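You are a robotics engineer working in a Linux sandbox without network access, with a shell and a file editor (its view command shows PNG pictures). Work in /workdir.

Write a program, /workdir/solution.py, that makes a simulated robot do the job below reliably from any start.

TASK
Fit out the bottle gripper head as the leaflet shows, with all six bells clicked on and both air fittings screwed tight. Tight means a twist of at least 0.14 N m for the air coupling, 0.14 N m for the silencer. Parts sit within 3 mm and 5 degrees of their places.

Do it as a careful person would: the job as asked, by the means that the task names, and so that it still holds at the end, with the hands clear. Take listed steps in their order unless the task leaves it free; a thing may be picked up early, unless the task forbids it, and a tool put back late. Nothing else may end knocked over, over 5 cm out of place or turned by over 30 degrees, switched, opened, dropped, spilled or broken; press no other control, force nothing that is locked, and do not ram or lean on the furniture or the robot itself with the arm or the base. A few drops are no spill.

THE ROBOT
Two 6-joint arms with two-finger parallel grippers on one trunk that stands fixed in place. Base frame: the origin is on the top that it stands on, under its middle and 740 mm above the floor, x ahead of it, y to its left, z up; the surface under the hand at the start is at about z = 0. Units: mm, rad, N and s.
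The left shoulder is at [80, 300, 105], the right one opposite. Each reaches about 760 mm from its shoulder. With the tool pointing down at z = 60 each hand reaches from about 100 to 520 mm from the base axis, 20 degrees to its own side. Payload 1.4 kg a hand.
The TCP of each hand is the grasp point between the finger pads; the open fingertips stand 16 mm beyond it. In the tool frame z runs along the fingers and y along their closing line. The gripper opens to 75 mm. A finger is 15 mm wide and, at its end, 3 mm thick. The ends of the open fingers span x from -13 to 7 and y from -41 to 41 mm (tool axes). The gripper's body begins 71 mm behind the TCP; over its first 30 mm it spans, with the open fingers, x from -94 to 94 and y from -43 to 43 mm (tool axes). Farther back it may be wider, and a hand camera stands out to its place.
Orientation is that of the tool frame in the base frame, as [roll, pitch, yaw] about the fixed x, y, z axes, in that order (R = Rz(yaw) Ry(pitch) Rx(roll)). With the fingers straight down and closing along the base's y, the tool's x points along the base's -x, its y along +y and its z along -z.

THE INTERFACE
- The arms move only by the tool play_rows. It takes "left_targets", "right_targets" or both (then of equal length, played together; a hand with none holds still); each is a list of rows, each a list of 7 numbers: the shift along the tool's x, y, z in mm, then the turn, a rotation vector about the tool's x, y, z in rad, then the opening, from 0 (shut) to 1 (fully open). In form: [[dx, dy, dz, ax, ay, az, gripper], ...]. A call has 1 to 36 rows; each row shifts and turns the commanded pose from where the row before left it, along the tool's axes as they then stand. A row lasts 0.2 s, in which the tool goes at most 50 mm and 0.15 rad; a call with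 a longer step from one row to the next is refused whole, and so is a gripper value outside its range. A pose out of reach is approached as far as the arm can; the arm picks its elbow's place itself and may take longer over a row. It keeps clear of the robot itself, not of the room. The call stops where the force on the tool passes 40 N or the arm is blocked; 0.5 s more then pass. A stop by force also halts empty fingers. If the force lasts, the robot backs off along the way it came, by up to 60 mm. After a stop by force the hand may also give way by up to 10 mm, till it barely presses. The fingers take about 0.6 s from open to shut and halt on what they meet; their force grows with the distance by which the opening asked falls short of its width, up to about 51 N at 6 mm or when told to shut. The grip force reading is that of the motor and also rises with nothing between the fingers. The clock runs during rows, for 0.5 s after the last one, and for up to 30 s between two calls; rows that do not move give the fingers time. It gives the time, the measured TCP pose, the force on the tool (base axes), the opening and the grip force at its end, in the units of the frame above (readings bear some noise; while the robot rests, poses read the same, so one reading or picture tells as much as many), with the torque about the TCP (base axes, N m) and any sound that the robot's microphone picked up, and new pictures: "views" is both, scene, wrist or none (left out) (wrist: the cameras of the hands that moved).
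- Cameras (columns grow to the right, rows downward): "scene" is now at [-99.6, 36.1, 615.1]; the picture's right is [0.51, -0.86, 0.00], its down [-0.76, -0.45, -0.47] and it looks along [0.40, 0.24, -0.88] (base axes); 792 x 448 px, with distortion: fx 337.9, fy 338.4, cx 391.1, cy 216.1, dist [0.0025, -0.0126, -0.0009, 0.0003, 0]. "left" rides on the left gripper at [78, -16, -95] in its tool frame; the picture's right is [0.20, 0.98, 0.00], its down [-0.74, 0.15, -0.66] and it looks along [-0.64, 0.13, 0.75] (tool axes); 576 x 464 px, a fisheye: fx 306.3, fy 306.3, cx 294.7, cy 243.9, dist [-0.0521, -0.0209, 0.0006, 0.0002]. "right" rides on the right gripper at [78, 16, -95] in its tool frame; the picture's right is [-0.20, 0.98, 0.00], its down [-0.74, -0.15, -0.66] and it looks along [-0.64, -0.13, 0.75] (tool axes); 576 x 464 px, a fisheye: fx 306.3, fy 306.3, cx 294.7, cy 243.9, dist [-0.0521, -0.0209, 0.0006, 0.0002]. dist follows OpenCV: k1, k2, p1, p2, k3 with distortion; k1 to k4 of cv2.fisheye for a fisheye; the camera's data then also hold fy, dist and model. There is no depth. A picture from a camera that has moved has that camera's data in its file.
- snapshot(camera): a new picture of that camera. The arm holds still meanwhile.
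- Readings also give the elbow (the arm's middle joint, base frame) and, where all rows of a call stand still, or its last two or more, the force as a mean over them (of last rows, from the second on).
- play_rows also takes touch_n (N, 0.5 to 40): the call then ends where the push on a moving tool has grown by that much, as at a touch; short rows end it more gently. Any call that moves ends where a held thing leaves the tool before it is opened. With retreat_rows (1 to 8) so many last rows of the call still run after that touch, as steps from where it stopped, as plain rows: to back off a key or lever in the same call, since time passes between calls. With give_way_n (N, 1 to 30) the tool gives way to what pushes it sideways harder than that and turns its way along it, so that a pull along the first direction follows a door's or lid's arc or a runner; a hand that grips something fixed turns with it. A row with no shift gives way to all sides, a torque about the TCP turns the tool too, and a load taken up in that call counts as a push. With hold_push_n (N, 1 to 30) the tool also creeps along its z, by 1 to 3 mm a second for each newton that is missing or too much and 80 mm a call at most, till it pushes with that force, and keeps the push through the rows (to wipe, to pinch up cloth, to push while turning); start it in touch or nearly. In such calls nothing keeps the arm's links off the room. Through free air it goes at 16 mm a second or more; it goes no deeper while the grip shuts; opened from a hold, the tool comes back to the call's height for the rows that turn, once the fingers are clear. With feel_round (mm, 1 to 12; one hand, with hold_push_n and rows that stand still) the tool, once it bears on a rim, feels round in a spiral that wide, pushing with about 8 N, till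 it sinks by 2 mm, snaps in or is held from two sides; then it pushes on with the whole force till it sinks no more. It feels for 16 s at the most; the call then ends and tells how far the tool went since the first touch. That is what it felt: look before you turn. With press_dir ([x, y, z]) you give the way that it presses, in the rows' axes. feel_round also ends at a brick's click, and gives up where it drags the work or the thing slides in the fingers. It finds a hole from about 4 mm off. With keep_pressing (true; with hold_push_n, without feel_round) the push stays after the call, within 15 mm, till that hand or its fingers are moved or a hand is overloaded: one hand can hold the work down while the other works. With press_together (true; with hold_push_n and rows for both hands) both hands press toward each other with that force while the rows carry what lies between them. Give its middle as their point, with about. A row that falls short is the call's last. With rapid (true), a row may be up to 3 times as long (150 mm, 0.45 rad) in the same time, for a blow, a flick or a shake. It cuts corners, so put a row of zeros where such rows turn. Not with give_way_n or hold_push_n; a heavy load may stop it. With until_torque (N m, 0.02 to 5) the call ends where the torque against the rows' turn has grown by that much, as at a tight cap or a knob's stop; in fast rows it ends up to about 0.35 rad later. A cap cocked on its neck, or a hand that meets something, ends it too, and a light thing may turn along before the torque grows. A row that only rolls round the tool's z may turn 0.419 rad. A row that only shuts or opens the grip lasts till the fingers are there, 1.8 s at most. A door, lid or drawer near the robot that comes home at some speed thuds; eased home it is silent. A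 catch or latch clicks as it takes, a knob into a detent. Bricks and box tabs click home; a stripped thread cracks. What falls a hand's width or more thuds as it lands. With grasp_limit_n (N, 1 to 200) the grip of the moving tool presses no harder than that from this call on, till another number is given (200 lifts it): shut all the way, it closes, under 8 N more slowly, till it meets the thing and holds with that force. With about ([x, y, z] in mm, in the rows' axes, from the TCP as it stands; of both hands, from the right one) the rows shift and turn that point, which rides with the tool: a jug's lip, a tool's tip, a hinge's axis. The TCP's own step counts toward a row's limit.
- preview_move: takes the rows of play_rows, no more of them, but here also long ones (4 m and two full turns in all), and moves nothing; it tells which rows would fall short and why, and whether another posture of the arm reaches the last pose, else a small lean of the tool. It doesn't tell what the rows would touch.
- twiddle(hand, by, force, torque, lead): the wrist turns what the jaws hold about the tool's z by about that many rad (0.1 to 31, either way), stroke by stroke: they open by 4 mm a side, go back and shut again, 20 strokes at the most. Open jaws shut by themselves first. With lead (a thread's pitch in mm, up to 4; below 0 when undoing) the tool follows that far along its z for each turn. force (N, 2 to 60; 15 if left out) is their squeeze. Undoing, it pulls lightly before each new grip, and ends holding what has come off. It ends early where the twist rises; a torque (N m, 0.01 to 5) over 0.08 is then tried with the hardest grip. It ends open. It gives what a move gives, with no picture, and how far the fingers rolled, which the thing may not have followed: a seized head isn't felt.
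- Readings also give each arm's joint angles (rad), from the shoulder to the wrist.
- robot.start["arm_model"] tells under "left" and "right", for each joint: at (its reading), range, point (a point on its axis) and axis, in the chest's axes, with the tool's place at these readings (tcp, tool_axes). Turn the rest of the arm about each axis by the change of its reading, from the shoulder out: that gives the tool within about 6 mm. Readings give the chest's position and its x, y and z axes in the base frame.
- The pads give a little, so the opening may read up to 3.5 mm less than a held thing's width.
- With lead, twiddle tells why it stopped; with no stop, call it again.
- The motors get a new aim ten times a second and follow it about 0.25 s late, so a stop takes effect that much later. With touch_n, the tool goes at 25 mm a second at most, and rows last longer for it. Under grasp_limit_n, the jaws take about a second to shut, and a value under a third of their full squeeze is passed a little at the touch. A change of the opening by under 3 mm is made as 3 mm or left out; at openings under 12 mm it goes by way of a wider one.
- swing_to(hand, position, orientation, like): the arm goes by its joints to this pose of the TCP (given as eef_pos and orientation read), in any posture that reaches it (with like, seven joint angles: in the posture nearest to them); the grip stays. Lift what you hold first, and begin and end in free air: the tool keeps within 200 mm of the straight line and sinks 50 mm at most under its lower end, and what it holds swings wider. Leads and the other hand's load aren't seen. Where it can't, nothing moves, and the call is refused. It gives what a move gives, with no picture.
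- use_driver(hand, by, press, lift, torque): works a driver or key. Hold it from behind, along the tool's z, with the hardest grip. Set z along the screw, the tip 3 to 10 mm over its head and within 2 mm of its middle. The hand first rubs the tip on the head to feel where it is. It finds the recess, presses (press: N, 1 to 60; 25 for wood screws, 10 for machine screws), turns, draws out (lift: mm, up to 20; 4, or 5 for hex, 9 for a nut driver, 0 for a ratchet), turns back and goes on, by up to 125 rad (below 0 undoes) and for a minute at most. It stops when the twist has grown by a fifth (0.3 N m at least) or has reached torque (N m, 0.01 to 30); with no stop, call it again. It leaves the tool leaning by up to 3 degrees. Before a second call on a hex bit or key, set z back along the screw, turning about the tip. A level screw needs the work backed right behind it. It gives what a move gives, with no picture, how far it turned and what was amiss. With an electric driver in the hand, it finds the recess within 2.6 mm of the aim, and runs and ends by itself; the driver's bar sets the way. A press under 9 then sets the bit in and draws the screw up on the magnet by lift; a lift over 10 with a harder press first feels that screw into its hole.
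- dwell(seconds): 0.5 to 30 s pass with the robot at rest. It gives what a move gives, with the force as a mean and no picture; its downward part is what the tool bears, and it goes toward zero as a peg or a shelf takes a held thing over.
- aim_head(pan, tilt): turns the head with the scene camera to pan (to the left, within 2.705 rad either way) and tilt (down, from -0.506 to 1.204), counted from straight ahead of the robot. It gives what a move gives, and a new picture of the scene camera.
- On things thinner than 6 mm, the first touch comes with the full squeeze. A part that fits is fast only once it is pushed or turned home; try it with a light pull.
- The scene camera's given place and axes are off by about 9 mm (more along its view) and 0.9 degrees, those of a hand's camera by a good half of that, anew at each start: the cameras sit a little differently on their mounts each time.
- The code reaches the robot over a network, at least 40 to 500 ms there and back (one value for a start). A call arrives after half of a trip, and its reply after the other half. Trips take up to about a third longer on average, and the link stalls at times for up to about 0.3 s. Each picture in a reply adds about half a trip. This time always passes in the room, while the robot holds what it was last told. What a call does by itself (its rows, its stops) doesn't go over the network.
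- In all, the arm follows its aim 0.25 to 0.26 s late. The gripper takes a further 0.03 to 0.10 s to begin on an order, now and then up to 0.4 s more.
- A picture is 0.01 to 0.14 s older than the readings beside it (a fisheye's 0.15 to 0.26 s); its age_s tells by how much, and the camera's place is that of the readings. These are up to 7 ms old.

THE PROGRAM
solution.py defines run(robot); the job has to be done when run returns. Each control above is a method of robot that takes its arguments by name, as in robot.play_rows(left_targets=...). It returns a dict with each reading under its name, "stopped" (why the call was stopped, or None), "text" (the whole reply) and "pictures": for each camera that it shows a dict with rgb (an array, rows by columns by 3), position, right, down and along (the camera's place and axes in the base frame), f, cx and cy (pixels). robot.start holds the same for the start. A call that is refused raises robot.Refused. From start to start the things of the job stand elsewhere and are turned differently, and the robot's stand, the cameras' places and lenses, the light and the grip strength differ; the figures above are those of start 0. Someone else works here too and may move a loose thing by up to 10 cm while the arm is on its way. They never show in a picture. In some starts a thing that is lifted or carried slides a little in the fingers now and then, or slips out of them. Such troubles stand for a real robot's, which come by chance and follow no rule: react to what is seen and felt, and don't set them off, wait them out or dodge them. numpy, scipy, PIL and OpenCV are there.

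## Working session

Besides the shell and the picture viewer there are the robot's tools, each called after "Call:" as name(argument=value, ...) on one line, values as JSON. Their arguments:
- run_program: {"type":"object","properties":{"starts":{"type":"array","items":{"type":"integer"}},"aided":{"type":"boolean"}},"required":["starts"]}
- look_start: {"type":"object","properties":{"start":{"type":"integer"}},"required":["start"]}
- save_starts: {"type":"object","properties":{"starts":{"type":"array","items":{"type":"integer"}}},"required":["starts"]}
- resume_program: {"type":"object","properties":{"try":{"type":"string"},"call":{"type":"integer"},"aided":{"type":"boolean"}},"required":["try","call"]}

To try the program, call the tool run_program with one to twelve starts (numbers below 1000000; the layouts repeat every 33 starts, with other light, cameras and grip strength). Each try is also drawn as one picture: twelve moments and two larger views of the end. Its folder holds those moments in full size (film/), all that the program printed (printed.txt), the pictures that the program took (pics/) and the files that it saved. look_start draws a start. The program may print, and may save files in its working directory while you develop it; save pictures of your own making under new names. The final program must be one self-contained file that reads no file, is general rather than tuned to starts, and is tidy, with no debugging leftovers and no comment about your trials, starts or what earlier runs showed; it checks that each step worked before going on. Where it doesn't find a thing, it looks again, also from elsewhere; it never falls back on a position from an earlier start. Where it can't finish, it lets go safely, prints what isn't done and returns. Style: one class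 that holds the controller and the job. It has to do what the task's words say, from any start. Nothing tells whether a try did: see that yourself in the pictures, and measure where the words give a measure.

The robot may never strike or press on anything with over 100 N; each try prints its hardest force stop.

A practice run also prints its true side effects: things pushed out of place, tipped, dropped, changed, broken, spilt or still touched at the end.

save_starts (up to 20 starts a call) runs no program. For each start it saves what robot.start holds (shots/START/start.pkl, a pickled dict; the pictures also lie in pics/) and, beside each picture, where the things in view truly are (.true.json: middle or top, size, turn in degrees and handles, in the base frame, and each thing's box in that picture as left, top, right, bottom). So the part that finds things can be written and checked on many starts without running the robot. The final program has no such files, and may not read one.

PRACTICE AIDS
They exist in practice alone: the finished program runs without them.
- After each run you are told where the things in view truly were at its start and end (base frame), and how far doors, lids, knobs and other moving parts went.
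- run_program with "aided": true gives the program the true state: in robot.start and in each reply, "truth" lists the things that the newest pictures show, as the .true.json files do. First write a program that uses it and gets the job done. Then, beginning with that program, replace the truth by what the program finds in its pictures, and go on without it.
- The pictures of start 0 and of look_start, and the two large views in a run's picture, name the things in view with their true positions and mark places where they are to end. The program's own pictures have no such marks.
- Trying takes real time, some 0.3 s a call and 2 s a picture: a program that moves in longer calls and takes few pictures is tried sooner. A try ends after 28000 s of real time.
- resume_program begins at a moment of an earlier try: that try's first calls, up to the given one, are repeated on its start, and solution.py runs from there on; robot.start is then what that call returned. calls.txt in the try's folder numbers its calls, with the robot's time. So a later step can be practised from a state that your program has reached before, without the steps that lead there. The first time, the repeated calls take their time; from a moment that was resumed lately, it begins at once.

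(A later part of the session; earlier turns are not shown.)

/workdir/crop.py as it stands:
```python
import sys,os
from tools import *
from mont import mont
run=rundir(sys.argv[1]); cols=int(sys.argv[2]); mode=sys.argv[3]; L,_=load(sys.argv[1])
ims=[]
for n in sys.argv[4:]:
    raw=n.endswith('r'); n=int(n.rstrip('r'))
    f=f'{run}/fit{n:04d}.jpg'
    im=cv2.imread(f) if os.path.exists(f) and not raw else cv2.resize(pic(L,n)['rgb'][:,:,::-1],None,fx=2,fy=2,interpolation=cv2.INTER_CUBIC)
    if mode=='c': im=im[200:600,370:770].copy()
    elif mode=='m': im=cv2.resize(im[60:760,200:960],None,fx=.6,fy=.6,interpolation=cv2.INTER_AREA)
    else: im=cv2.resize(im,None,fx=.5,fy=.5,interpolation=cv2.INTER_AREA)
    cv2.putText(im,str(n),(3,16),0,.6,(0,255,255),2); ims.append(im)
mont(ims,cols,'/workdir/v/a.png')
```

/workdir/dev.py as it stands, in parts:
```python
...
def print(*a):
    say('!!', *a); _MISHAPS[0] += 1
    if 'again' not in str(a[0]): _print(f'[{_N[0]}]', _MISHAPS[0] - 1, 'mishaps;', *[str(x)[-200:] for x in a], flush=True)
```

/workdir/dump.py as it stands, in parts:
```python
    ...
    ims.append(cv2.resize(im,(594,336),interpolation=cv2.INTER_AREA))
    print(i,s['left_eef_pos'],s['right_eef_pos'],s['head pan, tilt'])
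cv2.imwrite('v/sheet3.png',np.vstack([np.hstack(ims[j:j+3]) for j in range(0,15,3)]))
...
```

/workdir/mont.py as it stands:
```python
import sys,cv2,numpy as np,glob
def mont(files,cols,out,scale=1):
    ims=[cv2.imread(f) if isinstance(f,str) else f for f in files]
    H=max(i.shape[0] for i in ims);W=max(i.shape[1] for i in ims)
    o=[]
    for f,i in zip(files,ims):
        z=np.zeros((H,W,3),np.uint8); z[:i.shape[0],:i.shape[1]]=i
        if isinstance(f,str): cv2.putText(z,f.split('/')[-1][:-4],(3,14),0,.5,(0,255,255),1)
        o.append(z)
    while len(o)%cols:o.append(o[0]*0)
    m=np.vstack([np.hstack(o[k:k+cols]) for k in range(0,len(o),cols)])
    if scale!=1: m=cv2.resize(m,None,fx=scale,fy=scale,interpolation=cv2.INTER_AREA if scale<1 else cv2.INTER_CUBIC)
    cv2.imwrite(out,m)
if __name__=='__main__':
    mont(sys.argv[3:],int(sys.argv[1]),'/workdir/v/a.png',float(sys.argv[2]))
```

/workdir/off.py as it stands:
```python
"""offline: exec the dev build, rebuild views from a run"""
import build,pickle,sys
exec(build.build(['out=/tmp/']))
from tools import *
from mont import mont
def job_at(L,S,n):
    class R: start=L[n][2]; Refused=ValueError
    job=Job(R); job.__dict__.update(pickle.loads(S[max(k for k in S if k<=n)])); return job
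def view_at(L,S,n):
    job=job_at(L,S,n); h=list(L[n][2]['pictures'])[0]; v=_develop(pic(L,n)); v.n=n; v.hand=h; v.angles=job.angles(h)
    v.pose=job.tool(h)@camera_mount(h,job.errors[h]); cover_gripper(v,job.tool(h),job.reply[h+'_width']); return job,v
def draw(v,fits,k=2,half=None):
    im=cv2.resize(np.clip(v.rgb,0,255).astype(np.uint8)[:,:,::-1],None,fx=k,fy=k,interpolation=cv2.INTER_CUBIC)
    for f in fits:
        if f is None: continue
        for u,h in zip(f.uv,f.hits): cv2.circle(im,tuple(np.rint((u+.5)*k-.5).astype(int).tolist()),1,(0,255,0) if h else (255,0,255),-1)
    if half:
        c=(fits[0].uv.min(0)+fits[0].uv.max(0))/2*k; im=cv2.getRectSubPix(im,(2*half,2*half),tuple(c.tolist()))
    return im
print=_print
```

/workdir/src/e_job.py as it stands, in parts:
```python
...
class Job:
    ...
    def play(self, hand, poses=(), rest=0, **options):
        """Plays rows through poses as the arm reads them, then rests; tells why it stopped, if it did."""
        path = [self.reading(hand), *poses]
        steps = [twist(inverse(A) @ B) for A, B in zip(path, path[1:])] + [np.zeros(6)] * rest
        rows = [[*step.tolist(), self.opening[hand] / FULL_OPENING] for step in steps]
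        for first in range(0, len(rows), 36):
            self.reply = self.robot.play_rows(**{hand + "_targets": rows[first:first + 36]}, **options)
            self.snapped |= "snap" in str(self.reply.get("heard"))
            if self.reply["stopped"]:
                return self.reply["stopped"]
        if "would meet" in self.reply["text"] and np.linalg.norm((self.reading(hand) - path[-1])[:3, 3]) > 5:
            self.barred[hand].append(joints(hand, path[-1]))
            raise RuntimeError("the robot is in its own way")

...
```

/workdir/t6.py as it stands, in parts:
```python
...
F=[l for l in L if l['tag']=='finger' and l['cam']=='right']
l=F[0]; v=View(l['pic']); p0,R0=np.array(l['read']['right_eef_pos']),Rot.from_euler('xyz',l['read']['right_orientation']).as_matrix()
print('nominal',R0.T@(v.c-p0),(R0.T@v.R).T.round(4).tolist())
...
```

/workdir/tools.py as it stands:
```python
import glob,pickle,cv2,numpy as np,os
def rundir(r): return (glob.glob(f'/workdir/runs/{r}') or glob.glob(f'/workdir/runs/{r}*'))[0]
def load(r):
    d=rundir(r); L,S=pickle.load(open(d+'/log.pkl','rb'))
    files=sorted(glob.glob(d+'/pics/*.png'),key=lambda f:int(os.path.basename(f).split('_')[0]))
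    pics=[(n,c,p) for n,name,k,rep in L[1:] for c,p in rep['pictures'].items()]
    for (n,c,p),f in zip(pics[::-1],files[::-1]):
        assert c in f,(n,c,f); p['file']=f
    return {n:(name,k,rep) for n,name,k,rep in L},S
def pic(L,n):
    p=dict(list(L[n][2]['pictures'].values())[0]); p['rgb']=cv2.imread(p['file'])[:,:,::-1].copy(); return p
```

View /workdir/v/a.png

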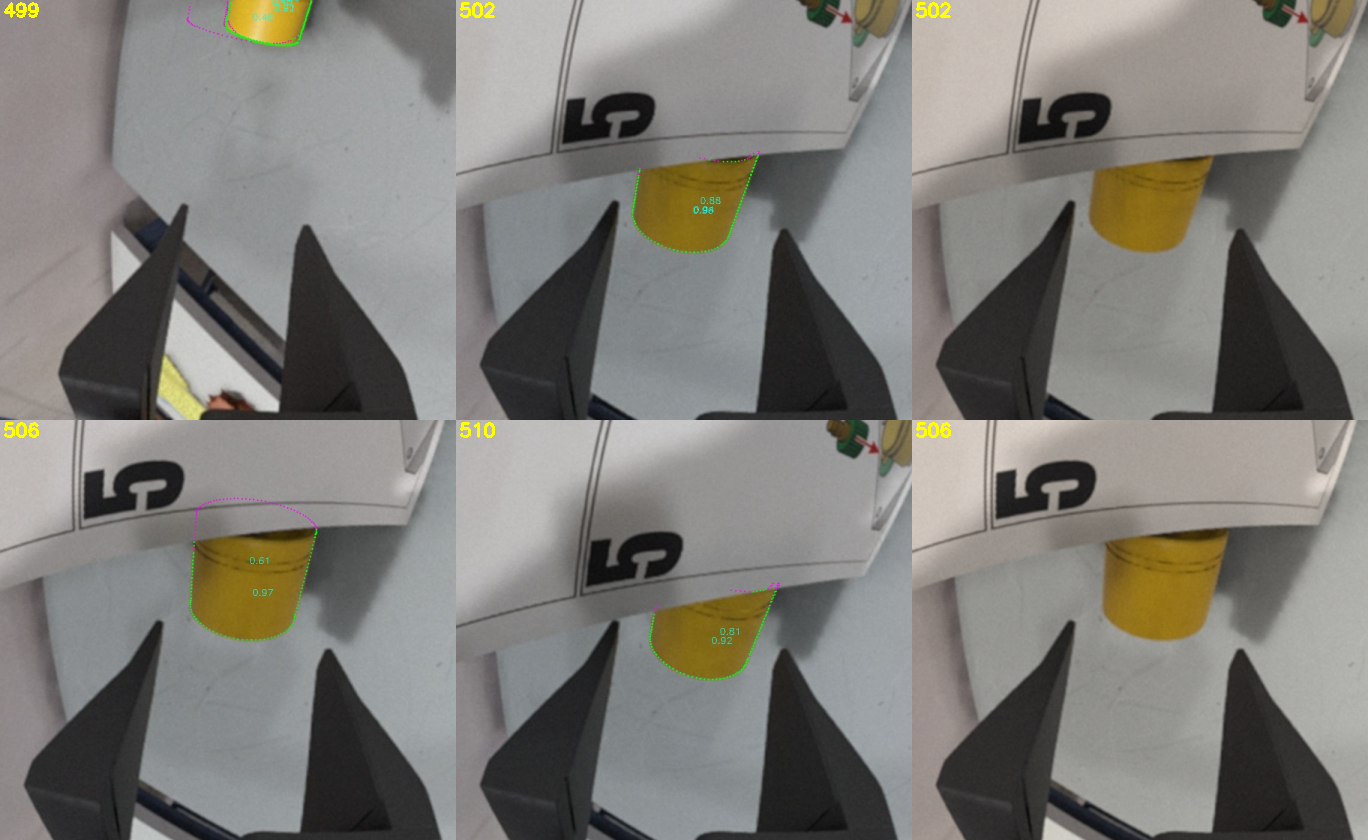

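```bash
cd /workdir && python3 - <<'EOF'
from tools import *
L,_=load('027_start106')
for n,name,k,d in L:
    if n in (457,468,482,495,577,611,638,665):
        t=d['text']; i=t.find('would meet'); print(n, t[max(0,i-200):i+200].replace('\n',' | ')); print('   ',d['left_eef_pos'],d['right_eef_pos'])
EOF
grep -c . runs/*_start7/say.txt runs/*_start40/say.txt; grep -E '!!' runs/0{21,22,23,24}_start{7,40}/say.txt 2>/dev/null | cut -c1-170
```

```text
runs/014_start7/say.txt:12
runs/015_start7/say.txt:7
runs/018_start7/say.txt:159
runs/020_start7/say.txt:110
runs/021_start7/say.txt:224
runs/022_start7/say.txt:267
runs/026_start7/say.txt:136
runs/023_start40/say.txt:261
runs/021_start7/say.txt:[312] !! Trying again: a sleeve does not sit fast in its place
runs/021_start7/say.txt:[370] !! Trying again: the fingers missed a sleeve
runs/021_start7/say.txt:[395] !! Trying again: the fingers missed a sleeve
runs/021_start7/say.txt:[411] !! Trying again: the fingers missed a sleeve
runs/021_start7/say.txt:[423] !! Trying again: the fingers missed a sleeve
runs/021_start7/say.txt:[433] !! Trying again: a move was stopped: stopped in row 4 (right hand): the force on the tool passed its limit at 40 N (the readings are from af
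runs/021_start7/say.txt:[446] !! Trying again: the fingers missed a sleeve
runs/021_start7/say.txt:[459] !! Trying again: the fingers missed a sleeve
runs/021_start7/say.txt:[475] !! Trying again: the fingers missed a sleeve
runs/021_start7/say.txt:[476] !! Traceback (most recent call last):
runs/022_start7/say.txt:[424] !! Trying again: the robot is in its own way
runs/022_start7/say.txt:[491] !! Trying again: the robot is in its own way
runs/022_start7/say.txt:[501] !! Trying again: the robot is in its own way
runs/022_start7/say.txt:[511] !! Trying again: the robot is in its own way
runs/022_start7/say.txt:[523] !! Trying again: the robot is in its own way
runs/022_start7/say.txt:[533] !! Trying again: the robot is in its own way
runs/022_start7/say.txt:[543] !! Trying again: the robot is in its own way
runs/022_start7/say.txt:[553] !! Trying again: the robot is in its own way
runs/022_start7/say.txt:[564] !! Trying again: the robot is in its own way
runs/022_start7/say.txt:[565] !! Traceback (most recent call last):
runs/023_start40/say.txt:[146] !! Trying again: a move was stopped: injected drop
runs/023_start40/say.txt:[241] !! Not done: pin, sleeve, bell, coupling, silencerTraceback (most recent call last):
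  File "<stdin>", line 3, in <module>
TypeError: cannot unpack non-iterable int object
```

```bash
cd /workdir && python3 - <<'EOF'
import pickle,numpy as np
L,S=pickle.load(open('runs/027_start106/log.pkl','rb'))
for n,name,k,d in L:
    if n in (457,468,482,495,577,611,638,665):
        t=d['text']; i=t.find('would meet'); h='left' if 'left_targets' in k else 'right'
        print(n, h, t[max(0,i-120):i+160].replace('\n',' | ')); print('   ',d[h+'_eef_pos'],d[h+'_orientation'],d[h+'_joint angles'],d[h+'_width'], len(k[h+'_targets']), np.sum(k[h+'_targets'],0)[:3].round(1))
EOF
cat p1.py | head -70; grep -E '!!|bell' runs/018_start7/say.txt | cut -c1-150 | tail -12; sed -n 1,12p runs/027_start106/say.txt | cut -c1-250
```

```text
457 right 72] | right_elbow: [76.1, -124.1, 317.0] | right hand out of reach, approached as far as the arm can: row 3 (row 3: the arm would meet the robot's body; short by 3.0 mm and 0.0 rad) | right joints allow a turn about the tool's z of: [0.0, -0.873] | chest position: [0.0, 0.2, 105.0] | chest
    [24.7, 172.7, 75.0] [3.049, -0.232, 2.877] [1.484, 0.637, 0.0, 1.244, 1.126, 1.36, 1.772] 71.3 3 [-8.  -1.5 26.2]
468 right 71] | right_elbow: [64.0, -127.0, 319.9] | right hand out of reach, approached as far as the arm can: row 1 (row 1: the arm would meet the robot's body; short by 11.0 mm and 0.017 rad) | right joints allow a turn about the tool's z of: [0.0, -0.698] | chest position: [0.0, 0.2, 105.0] | ch
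    [26.5, 171.8, 72.3] [-3.035, 0.555, -0.231] [1.546, 0.62, 0.0, 1.239, 1.038, 1.056, -1.271] 71.0 1 [ 6.1 -2.2  8.4]
482 left 0.592] | left_elbow: [44.9, 370.9, 352.1] | left hand out of reach, approached as far as the arm can: row 2 (row 2: the arm would meet the robot's body; short by 11.0 mm and 0.0 rad) | right_eef_pos: [-69.2, -584.3, 282.9] | right_orientation: [-3.14, 0.539, 1.145] | right_wrist_force: [-0
    [54.5, 169.1, 76.4] [-3.136, -0.07, 2.369] [1.367, -0.358, 0.0, 2.325, 1.229, 1.527, 0.592] 70.8 3 [-6.  -2.  27.7]
495 left 0.707] | left_elbow: [50.0, 405.8, 336.9] | left hand out of reach, approached as far as the arm can: row 4 (row 4: the arm would meet the robot's body; short by 4.0 mm and 0.0 rad) | right_eef_pos: [-69.2, -584.2, 283.1] | right_orientation: [-3.14, 0.539, 1.145] | right_wrist_force: [-0.
    [56.0, 170.2, 76.2] [3.131, 0.101, 2.373] [1.478, -0.499, 0.0, 2.377, 1.194, 1.646, 0.707] 70.5 6 [ 7.6 -4.2 70.8]
577 right 84] | right_elbow: [62.8, -115.0, 310.9] | right hand out of reach, approached as far as the arm can: row 3 (row 3: the arm would meet the robot's body; short by 4.0 mm and 0.0 rad) | right joints allow a turn about the tool's z of: [0.0, -0.698] | chest position: [0.0, 0.2, 105.0] | chest
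    [23.5, 176.4, 83.4] [3.035, -0.04, 2.859] [1.555, 0.675, 0.0, 1.096, 1.257, 1.56, 1.84] 70.5 3 [ 2.9  0.4 29.9]
611 left 0.496] | left_elbow: [53.9, 320.0, 365.9] | left hand out of reach, approached as far as the arm can: row 2 (row 2: the arm would meet the robot's body; short by 11.0 mm and 0.0 rad) | right_eef_pos: [-70.5, -585.3, 280.8] | right_orientation: [3.131, 0.534, 1.126] | right_wrist_force: [0.
    [56.7, 163.8, 76.1] [-3.136, -0.269, 2.377] [1.274, -0.155, 0.0, 2.244, 1.286, 1.436, 0.496] 70.8 3 [-5.  -0.8 28.5]
638 left 0.979] | left_elbow: [65.0, 405.8, 337.0] | left hand out of reach, approached as far as the arm can: row 5 (row 5: the arm would meet the robot's body; short by 12.0 mm and 0.0 rad) | right_eef_pos: [-72.2, -579.8, 289.4] | right_orientation: [-3.14, 0.55, 1.129] | right_wrist_force: [0.5
    [62.3, 171.2, 74.1] [-3.074, 0.157, 0.55] [1.616, -0.499, 0.0, 2.381, 1.227, 1.401, -0.979] 70.8 6 [13.   2.4 67.7]
665 left 1.035] | left_elbow: [33.9, 386.0, 345.1] | left hand out of reach, approached as far as the arm can: row 5 (row 5: the arm would meet the robot's body; short by 12.0 mm and 0.017 rad) | right_eef_pos: [-71.1, -582.6, 283.4] | right_orientation: [3.136, 0.543, 1.125] | right_wrist_force: [
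    [52.8, 166.0, 76.7] [3.122, -0.063, 2.899] [1.281, -0.429, 0.0, 2.365, 1.255, 1.527, 1.035] 70.8 6 [-0.1  3.6 68.6]
import os; os.environ['OMP_NUM_THREADS']=os.environ['OPENBLAS_NUM_THREADS']='1'
exec(open('off.py').read())
import time
def virtual(job,verbose=False):
    out=[]; t=time.time(); n=0; slow=0
    for kind in PART:
        k=0
        while job.open_places(kind):
            t1=time.time(); p=job.plan(kind); slow=max(slow,time.time()-t1); k+=1; n+=1
            if p is None or k>12:
                out.append(f'STUCK {kind} {[t.pose[:3,3].round().tolist() for t in job.things if t.kind==kind]}'); 
                job.things=[t for t in job.things if t.kind!=kind]
                if kind in LAYERS: job.stages=[LAYERS.index(kind)+1]*6
                else: job.fitted.append(kind)
                break
            job.working=p.hand; th=p.thing; job.things=[t for t in job.things if t is not th]
            lean=int(np.degrees(np.arccos(-p.grip[2,2])))
            if p.place is None:
                rest=p.goal@inverse(p.grip)@th.pose
                if tilt(rest)<.7: rest=pose(rest[:3,3]*[1,1,0])
                job.things.append(Record(kind=th.kind,pose=rest,distance=300))
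                if verbose or th.kind in LAYERS or p.cost>30: out.append(f'{th.kind[:2]}{p.hand[0]}{th.pose[:2,3].astype(int).tolist()}>{rest[:2,3].astype(int).tolist()}{"" if standing(rest) else "ly"} l{lean} c{p.cost:.0f}')
            else:
                if kind in PORTS: job.fitted.append(kind)
                else: job.stages[[s is p.place for s in SOCKETS].index(True)]+=1
                if verbose or p.cost>12: out.append(f'{kind[:2]}{p.hand[0]}{th.pose[:2,3].astype(int).tolist()} l{lean} c{p.cost:.0f}')
    return n,round(time.time()-t),round(slow,1),'; '.join(out)
if __name__=='__main__':
  for s in sys.argv[1:]:
    L,S=load(f'015_start{s}'); job=job_at(L,S,max(L)); print(s,*virtual(job),flush=True)
[5] bell [(265, 17, -1, 0, 713), (123, -36, 0, 0, 653), (183, 185, 0, 0, 708), (39, 143, 1, 0, 654), (-88, -64, 0, 0, 621), (339, 57, -1, 0, 756)]
[237] !! Trying again: the fingers missed a sleeve
[250] !! Trying again: the fingers missed a sleeve
[263] !! Trying again: the fingers missed a sleeve
[276] !! Trying again: the fingers missed a sleeve
[289] !! Trying again: the fingers missed a sleeve
[302] !! Trying again: the fingers missed a sleeve
[315] !! Trying again: the fingers missed a sleeve
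[328] !! Trying again: the fingers missed a sleeve
[341] !! Trying again: the fingers missed a sleeve
[342] !! Traceback (most recent call last):
[5] pin [(728, -153, 0, 0, 1019), (682, -215, 0, 0, 994), (453, -54, 0, 0, 810), (399, -502, 0, 0, 916), (370, -335, 0, 0, 823), (288, -411, 0, 0, 817)]
[5] sleeve [(791, -413, 0, 0, 1133), (631, -414, 0, 0, 1017), (590, -326, 0, 0, 956), (596, -105, 0, 0, 913), (538, -382, 0, 0, 942), (492, -496, 0, 0, 964)]
[5] bell [(271, 19, -1, 0, 706), (188, 187, 0, 0, 698), (129, -35, 0, 0, 648), (44, 144, 0, 0, 646), (-83, -65, 0, 0, 618), (345, 59, -1, 0, 748)]
[5] coupling [(129, 267, 13, 90, 694)]
[5] silencer [(330, 294, 13, 89, 787)]
[18] pin right cost -10.8 [ 399. -503.   -0.] 0 -> [ 41.26 -82.52   0.  ] lean 9 w 12.8 t 61.9
[21]   pick (0.97, array([0.89, 2.09, 1.29]), 0)
[24]   grip 12.5 60.7 [0.15 0.57 0.78]
[29]   plate [0.67 0.35 0.41]
[29]   held [0.87, 0.95] [ 1.53  0.3   0.58  0.2  -2.36 -0.06]
[32]    over off [0.3 0.6 0.2] [-0.2  0.4  0.2] F [-1.8, -1.0, -0.2] Mz 0.01 w 12.5 60.0  
[33]    lower off [-0.4 -0.4  2.1] [-0.   0.4  0. ] F [-1.9, 0.5, -0.8] Mz 0.0 w 12.5 60.1  
```

```bash
cd /workdir && rm -f v/a.png; python3 crop.py 027_start106 3 f 456r 466r 481r 494r 523r 588r
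```

```text
(no output)
```

View /workdir/v/a.png

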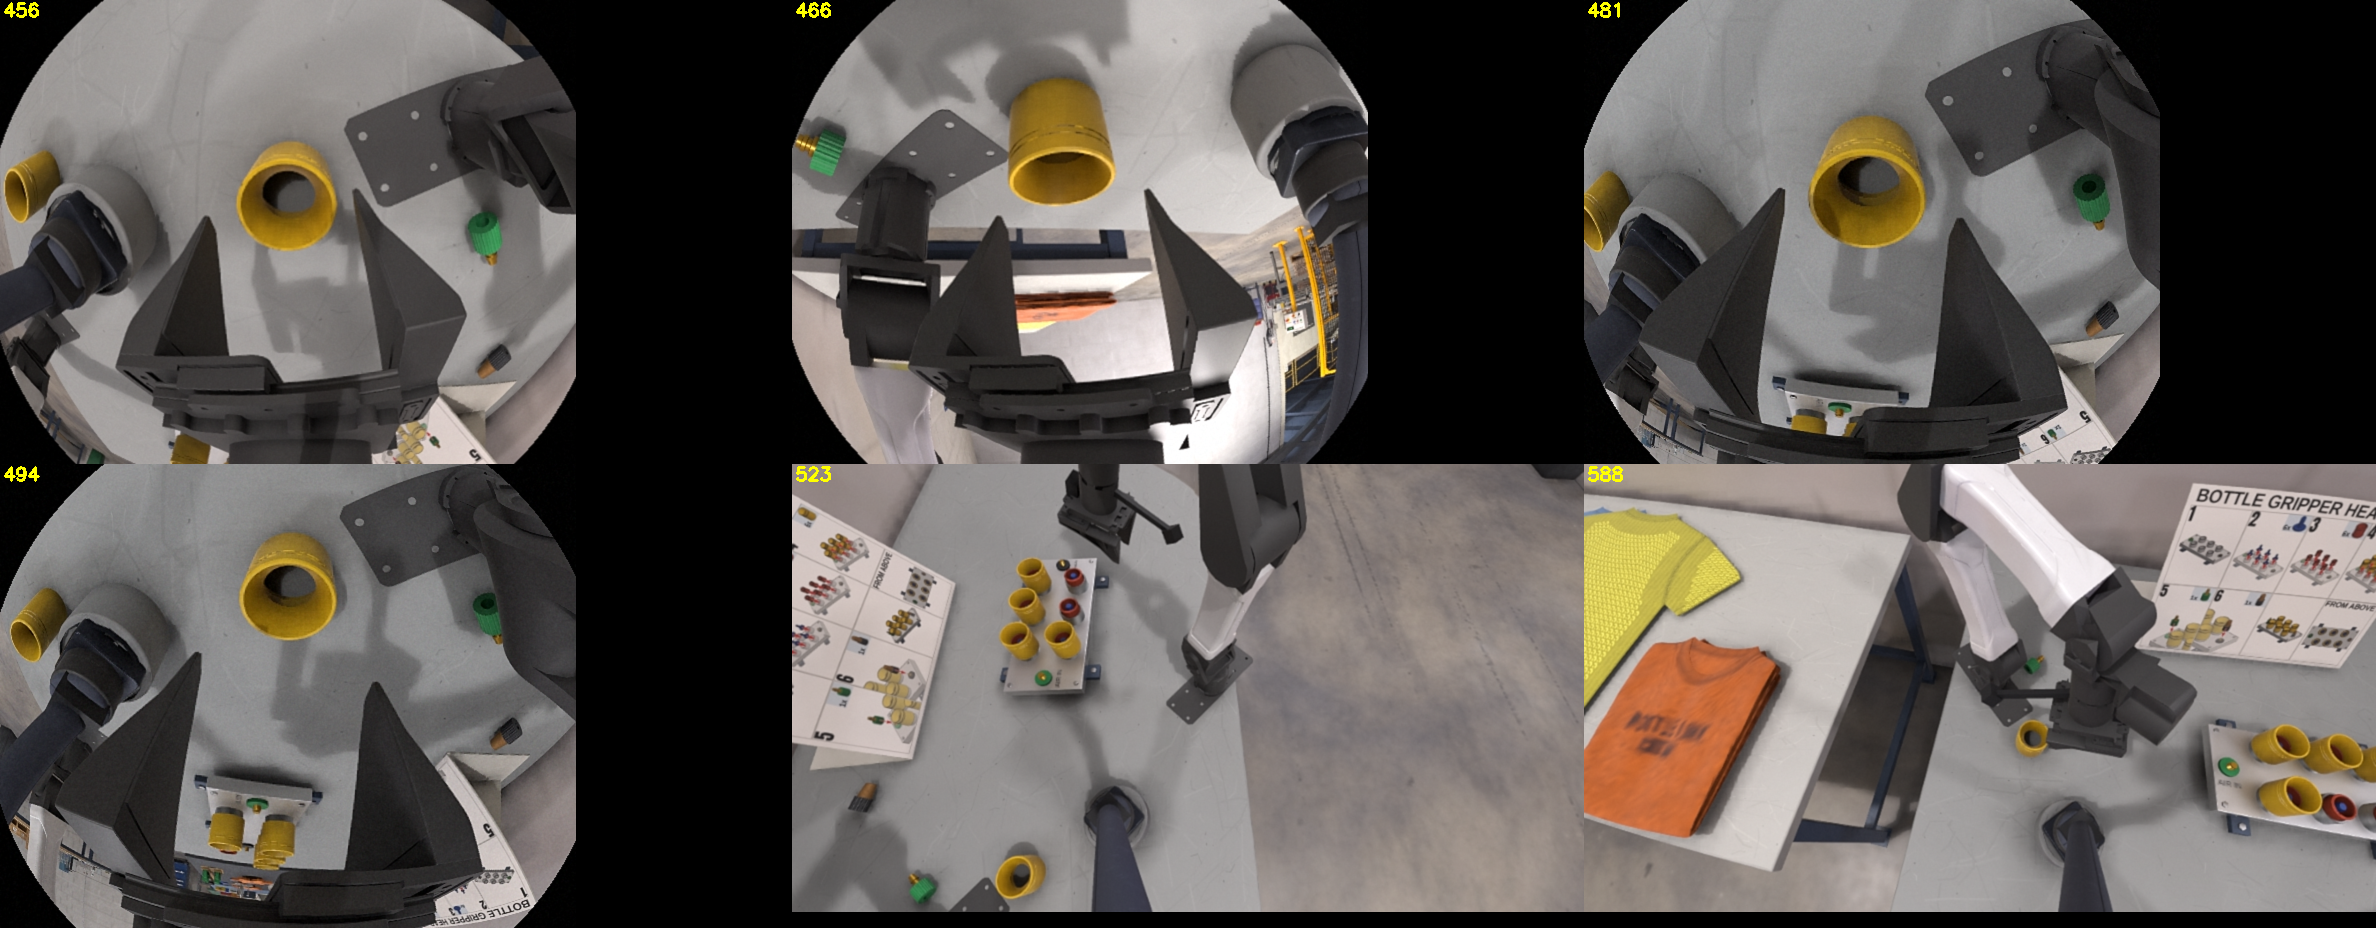

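```bash
cd /workdir && grep -l preview_move *.py; for f in $(grep -l preview_move x*.py e*.py 2>/dev/null | tail -2); do echo "--- $f"; cat $f | cut -c1-200; done; grep -l selfcol *.py; python3 - <<'EOF'
import pickle
d=pickle.load(open('/workdir/selfcol.pkl','rb')); print(type(d),len(d)); print(d[:3] if isinstance(d,list) else d)
EOF
```

```text
x8.py
--- x8.py

def experiment(job):
    for job.working in SIDE: job.swing(job.working, PARKED)
    out=[]; rnd=np.random.default_rng(int(abs(job.reply['head pan, tilt'][0])*1000))
    for hand in SIDE:
        for q0 in (0.6, 1.3, 2.3):
            job.working=hand
            job.swing(hand, np.array([q0,-0.3,1.3,1.4,1.57,0.0]))
            n=0
            while n<130:
                p=np.array([rnd.uniform(-200,260),rnd.uniform(-250,420)*SIDE[hand],rnd.uniform(10,110)])
                bearing=np.arctan2(*(p-shoulder(hand))[1::-1])
                T=pose(p)@leaning(bearing+rnd.uniform(-1.6,1.6),rnd.uniform(-0.5,0.9))
                q=joints(hand,T)
                if not leeway(q)>0.03 or abs(q[0]-q0)>0.5: continue
                a=job.angles(hand); top=joints(hand,above(T,110))
                if not leeway(top)>0.03: top=(a+q)/2
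                qs=np.vstack([np.linspace(a,top,7)[1:],np.linspace(top,q,13)[1:]])
                path=[job.reading(hand),*links(hand,qs)[-1]]
                rows=[[*twist(inverse(A)@B).tolist(),0.6] for A,B in zip(path,path[1:])]
                r=job.robot.r.preview_move(**{hand+'_targets':rows}); n+=1
                out.append((hand,qs,{k:v for k,v in r.items() if k!='pictures'}))
                if len(out)<4: say(out[-1][2])
        job.swing(hand,PARKED)
    _pk.dump(out,open('prev.pkl','wb'))
u3.py
u4.py
u5.py
<class 'tuple'> 2
(array([[ 0.52921696, -0.35466045,  1.45786927,  1.40266384,  1.57941831,
         0.01948898],
       [ 0.44397464, -0.40709464,  1.60931131,  1.40989227,  1.57907723,
         0.02875636],
       [ 0.35873232, -0.45952882,  1.76075335,  1.4171207 ,  1.57873614,
         0.03802374],
       ...,
       [ 2.56045631, -0.14653098,  2.3959166 ,  0.47360933,  1.44031287,
        -0.28452611],
       [ 2.26820046, -0.26261004,  1.34653369,  1.40101858,  1.59029663,
        -0.08793012],
       [ 2.24500688, -0.22994007,  1.39354036,  1.39867324,  1.6155512 ,
        -0.16903018]], shape=(21284, 6)), array([[ 0.10300536, -0.61574873,  2.32457657,  1.32822623,  1.57771289,
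         0.06582587],
       [ 0.81383889, -0.72141129,  2.35763405,  1.35270931,  1.73016813,
         0.80088323],
       [ 0.59563913, -0.75624148,  2.37106207,  1.36717152,  1.77349436,
         1.22565291],
       ...,
       [ 2.21081868, -0.05669351,  1.26322416,  1.43377716,  1.55512869,
        -0.26439399],
       [ 2.20348406, -0.09059564,  1.64499261,  1.4095891 ,  1.40795171,
         0.3309662 ],
       [ 2.2218133 , -0.19727009,  1.44054703,  1.3963279 ,  1.64080577,
        -0.25013025]], shape=(646, 6)))
```

```bash
cd /workdir && ls && wc -l src/*.py && cat src/a_head.py
```

```text
build.py
calls.py
cams5.pkl
core.py
crop.py
dev.py
dump.py
e1.py
e2.py
e3.py
ed.py
fake.py
kin.py
lib0.py
mm.py
mont.py
off.py
p1.py
par5.pkl
pics
plates.pkl
q1.py
q2.py
q3.py
q4.py
q5.py
r1.py
r2.py
r3.py
r4.py
runs
s1.py
s2.py
s3.py
s4.py
s5.py
s6.py
selfcol.pkl
sh.sh
shots
solution.py
src
src_bak1
src_bak10
src_bak2
src_bak3
src_bak4
src_bak5
src_bak6
src_bak7
src_bak8
src_bak9
st.py
st2.py
start0
t1.py
t2.py
t3.py
t4.py
t5.py
t6.py
t7.py
t8.py
t9.py
tools.py
u1.py
u10.py
u2.py
u3.py
u4.py
u5.py
u6.py
u7.py
u8.py
u9.py
v
vis0.py
vis1.py
w1.py
w2.py
w3.py
x0.py
x1.py
x10.py
x11.py
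x12.py
x13.py
x14.py
x2.py
x3.py
x4.py
x5.py
x6.py
x7.py
x8.py
x9.py
   133 src/a_head.py
   148 src/b_geom.py
   491 src/c_vision.py
   217 src/d_room.py
   490 src/e_job.py
   190 src/f_job.py
   458 src/g_job.py
     4 src/z_run.py
  2131 total
"""Fits out the bottle gripper head: six pins, six sleeves, six bells, the air coupling, the silencer.

The arms' readings are some degrees off, so each arm is first calibrated against the head's plate with
its own camera. Parts are then found by colour, measured by fitting their outlines, and steered home
by eye. Lengths are in mm, angles in rad; a pose is a 4 x 4 matrix.
"""
from itertools import product
from types import SimpleNamespace as Record

import cv2
import numpy as np
from scipy.spatial.transform import Rotation

# ---------------------------------------------------------------- the robot

SIDE = {"left": 1, "right": -1}
JOINT_LOW = np.array([-2.583, -1.536, 0.035, -1.536, 0.035, -2.059])
JOINT_HIGH = np.array([3.019, 2.059, 3.054, 1.536, 3.107, 2.059])
FULL_OPENING = 75.0
# A finger from its tip up: tool z, tool x of its swept back edge, thickness.
FINGER = np.array([(15.5, -5.2, 2.7), (5, -14, 4.6), (-4, -22, 6.3), (-13, -30, 8), (-30, -45, 15),
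                   (-45, -65, 22), (-55, -88, 25), (-70, -90, 25)])
# Its outline as the hand's camera sees it, from the back edge round the tip: x, y beyond the pad, z.
FINGERTIP = np.array([(-22.17, 0.31, -3.96), (-5.21, 0.1, 14.74), (5.22, 0.25, 15.07), (6.01, 2.74, 15.08),
                      (5.88, 7.79, -12.29), (5.82, 21.51, -45.01)])
FINGER_FRONT = 6.0
PAD = 8.0  # tool z of the point between the pads that a part is gripped at
LOOKING, CRUISING = 80.0, 160.0  # heights of the tool for a close look at the table, and on its way
LEEWAY = 0.08  # kept between the joints and their limits
YAWS = np.arange(24) * np.pi / 12
LEANS = np.array([-0.62, -0.2, 0.0, 0.17, 0.35, 0.52, 0.68, 0.82])  # of the tool, from straight down
PARKED = np.array([-2.0, 0.0, 1.2, 1.4, 1.57, 0.0])
TUCKED = np.array([0.0, -0.3, 1.6, 1.4, 1.57, 0.0])
# An arm's errors: joint zeros, base shift and tilt, camera shift and tilt, sag of four joints per N m.
ARM_MEAN = np.r_[np.zeros(18), np.radians([0.03, 0.15, 0.2, 0.5])]
ARM_SPREAD = np.r_[np.radians([1.2, 1.2, 1.2, 2.5, 2.5, 2.5]), [12.0, 12.0, 4.0], np.radians([1.0, 1.2, 1.0]),
                   [3.5] * 3, np.radians([0.4] * 3), np.radians([0.06, 0.12, 0.3, 0.4])]

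# The feet of the mast and of an arm as posts (x, y, radius, bore, top), and the mast as balls (x, y, z, radius).
MAST_FOOT = np.array([(0, 0, 54, 0, 15), (0, 0, 48, 0, 70), (0, 0, 30, 0, 130)])
ARM_FOOT = np.array([(0, 0, 50, 0, 160)] + [(0, y, 40, 0, 9) for y in (-68, -36, 36, 68)])
MAST = np.linspace((0, 0, 110, 20), (-160, 0, 560, 20), 18)

# ---------------------------------------------------------------- the kit

# The plate is bolted to a bench that stands before a wall; the bench's corners in the plate's frame.
BENCH = np.array([(-375, -650), (475, 650)])
PLATE_HALF = (74.2, 169.3)
PLATE_TOP = 33.7
RIM_TOP = 57.9
PORT_TOP = 38.6
STUD_TOP = 50.1
SOCKETS = [np.array([x, y, 0.0]) for x in (41.26, -41.26) for y in (82.52, 0.0, -82.52)]
FEET = [(x, y, 20, 0, 18) for x in (86, -86) for y in (117, -117)]
# Radius, bore and top of the posts that a socket makes: empty, with its pin, its sleeve, its bell.
STACKS = ([(23, 20, RIM_TOP)], [(23, 20, RIM_TOP), (7, 0, 70)],
          [(23, 0, RIM_TOP), (19, 0, 73)], [(27, 23, 96), (27, 0, 84)])
PORTS = {"coupling": np.array([0.0, 146.0, 0.0]), "silencer": np.array([0.0, -146.0, 0.0])}

# An edge is sought in brightness (either way round) or where a colour, or darkness, ends.
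BRIGHTNESS, BLUE, RED, YELLOW, GREEN, DARK = range(6)


def solid(colour, tubes=(), rings=(), walls=(), inner=()):
    """A turned body: tubes (r, bore, z0, z1) hide things; rings (r, z) and walls (r0, z0, r1, z1) give
    its outline, and inner rings (r, z) show as brightness edges."""
    return Record(colour=colour, tubes=tubes, rings=rings, walls=walls, inner=inner)


SOCKET = solid(BRIGHTNESS, [(22.5, 20.1, PLATE_TOP, RIM_TOP)], walls=[(22.9, 36, 22.9, 55)],
               inner=[(22.5, RIM_TOP), (20.1, RIM_TOP), (22.9, PLATE_TOP)])
AIR_HOLE = solid(DARK, rings=[(2.75, 34.0)])
STUD = solid(YELLOW, [(4.9, 0, PORT_TOP, STUD_TOP)], [(4.9, STUD_TOP)], [(4.9, 41, 4.9, 48)])
PORT = {kind: solid(colour, [(15.8, 0, 34.0, PORT_TOP)], [(15.8, 34.0), (16.1, PORT_TOP)])
        for kind, colour in (("coupling", GREEN), ("silencer", DARK))}
# Seen from above, the rim of a pin's flange is too dark to show as blue.
PIN, PIN_FROM_ABOVE = ([solid(BLUE, [(18.85, 0, low, 4.2), (6.37, 0, 4.2, 33.5), (5, 0, 33.5, 35.6)],
                              [(18.85, low), (18.85, 4.2), (6.37, 33.5), (5, 35.6)], [(6.37, 7, 6.37, 32)])]
                       for low in (0.5, 3.6))
SHAPE = {
    "pin": PIN,
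    "sleeve": [solid(RED, [(18.83, 15, 1.5, 4), (18, 15, 4, 30), (18.83, 15.9, 30, 32.6), (18, 15.9, 32.6, 33.9)],
                     [(18.83, 1.5), (18.83, 32.6)], [(18, 6, 18, 28)], [(15.9, 33.9)])],
    "bell": [solid(YELLOW, [(26.5, 24.15, 0.3, 49.25)], [(26.6, 0.3), (26.7, 49.25)],
                   [(26.55, 2, 26.55, 47)], [(24.15, 49.8)])],
    "coupling": [solid(GREEN, [(13.35, 0, 0.3, 22)], [(13.35, 0.3), (13.35, 22)], [(13.35, 2, 13.35, 20)]),
                 solid(YELLOW, [(6.9, 0, 22, 27.6), (4.8, 0, 27.6, 34.5), (5.6, 0, 34.5, 37.2), (4.3, 0, 37.2, 43.3)],
                       [(6.9, 22), (6.9, 27.6), (5.6, 34.5), (5.6, 37.2), (4.3, 43.3)],
                       [(6.9, 23, 6.9, 26.7), (4.8, 29, 4.8, 33), (5.6, 35, 5.6, 36.7), (4.3, 38.5, 4.3, 42.3)],
                       [(4.35, 43.4)])],
    "silencer": [solid(DARK, [(13.35, 0, 0.3, 22)], [(13.35, 0.3), (13.35, 22)], [(13.35, 2, 13.35, 20)]),
                 solid(RED, [(10.9, 0, 22, 23), (9.4, 0, 23, 33), (7.9, 0, 33, 45)], [(11, 22.1), (7.9, 45)],
                       [(10.8, 23, 8, 43.8)], [(7.95, 45.1)])],
}


def grasp(height, width, aside=0.0, shut=0.0, squash=1.0, endwise=False):
    """A grip at some height of a part's axis, or so far aside of it, that shuts across the axis or along it: the
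    width there, the opening that holds it, and the share of its width that a soft part then has."""
    return Record(height=height, width=width, aside=aside, shut=shut, squash=squash, endwise=endwise)


# For each kind of part: radius, height; height and radius of its coloured mark; its grips when standing and when
# lying; the height of its seat, and how far over that it is let go or rests, and comes clear; how far askew it may
# go in; its tilt and height when it lies. A soft sleeve stays round only when it is taken by its wall.
PART = {
    "pin": Record(radius=19, height=36, mark=(10, 13), upright=grasp(28, 12.8), across=grasp(26, 12.8),
                  seat=34.0, rest=0.0, depth=25, askew=0.12, lying=(1.97, 19.0)),
    "sleeve": Record(radius=19, height=34, mark=(17, 20), upright=grasp(32, 5.0, aside=15.8),
                     across=grasp(17, 37.5, shut=22, squash=0.6),
                     seat=39.0, rest=5.0, depth=32, askew=0.04, lying=(1.571, 19.0)),
    "bell": Record(radius=27, height=50, mark=(25, 29), upright=grasp(36, 53.0), across=grasp(25, 53.0),
                   seat=46.2, rest=3.0, depth=27, askew=0.03, lying=(1.571, 27.0)),
    "coupling": Record(radius=14, height=44, mark=(11, 14), upright=grasp(16, 26.5), across=grasp(13, 26.5),
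                       seat=39.8, rest=4.3, depth=10.8, askew=0.02, lying=(1.571, 13.6)),
    "silencer": Record(radius=14, height=48, mark=(34, 11), upright=grasp(16, 26.5), across=grasp(13, 26.5),
                       seat=39.8, rest=4.3, depth=10.8, askew=0.02, lying=(1.571, 13.6)),
}
# Further grips, for a part in a far or cramped spot.
ODD_GRASPS = {
    "pin": [grasp(2.1, 37.7), grasp(2.1, 4.2, aside=16, endwise=True)],
    "sleeve": [PART["sleeve"].upright, grasp(2, 5.0, aside=15.8)],
    "bell": [grasp(40, 53.0), grasp(10, 53.0), grasp(24.8, 49.5, aside=22, endwise=True)],
    "coupling": [grasp(22, 44, endwise=True), grasp(38, 11)],
    "silencer": [grasp(24, 48, endwise=True), grasp(39, 17)],
}
BELL_GROOVES = 39.5, 4.0  # the height of two grooves near a bell's funnel, and their spacing
TIGHT = 0.25  # N m beyond the free-running twist, well over the 0.14 that is asked
PATIENCE = 36  # steps without a part mounted, after which the job is given up
LAYERS = ("pin", "sleeve", "bell")
# The leaflet stands behind the plate: half width, length, lean, and its usual place in the plate's frame.
LEAFLET_HALF, LEAFLET_LENGTH, LEAFLET_LEAN, LEAFLET_PLACE = 212.0, 301.0, 0.54, (243.0, 0.0, 0.0)
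```

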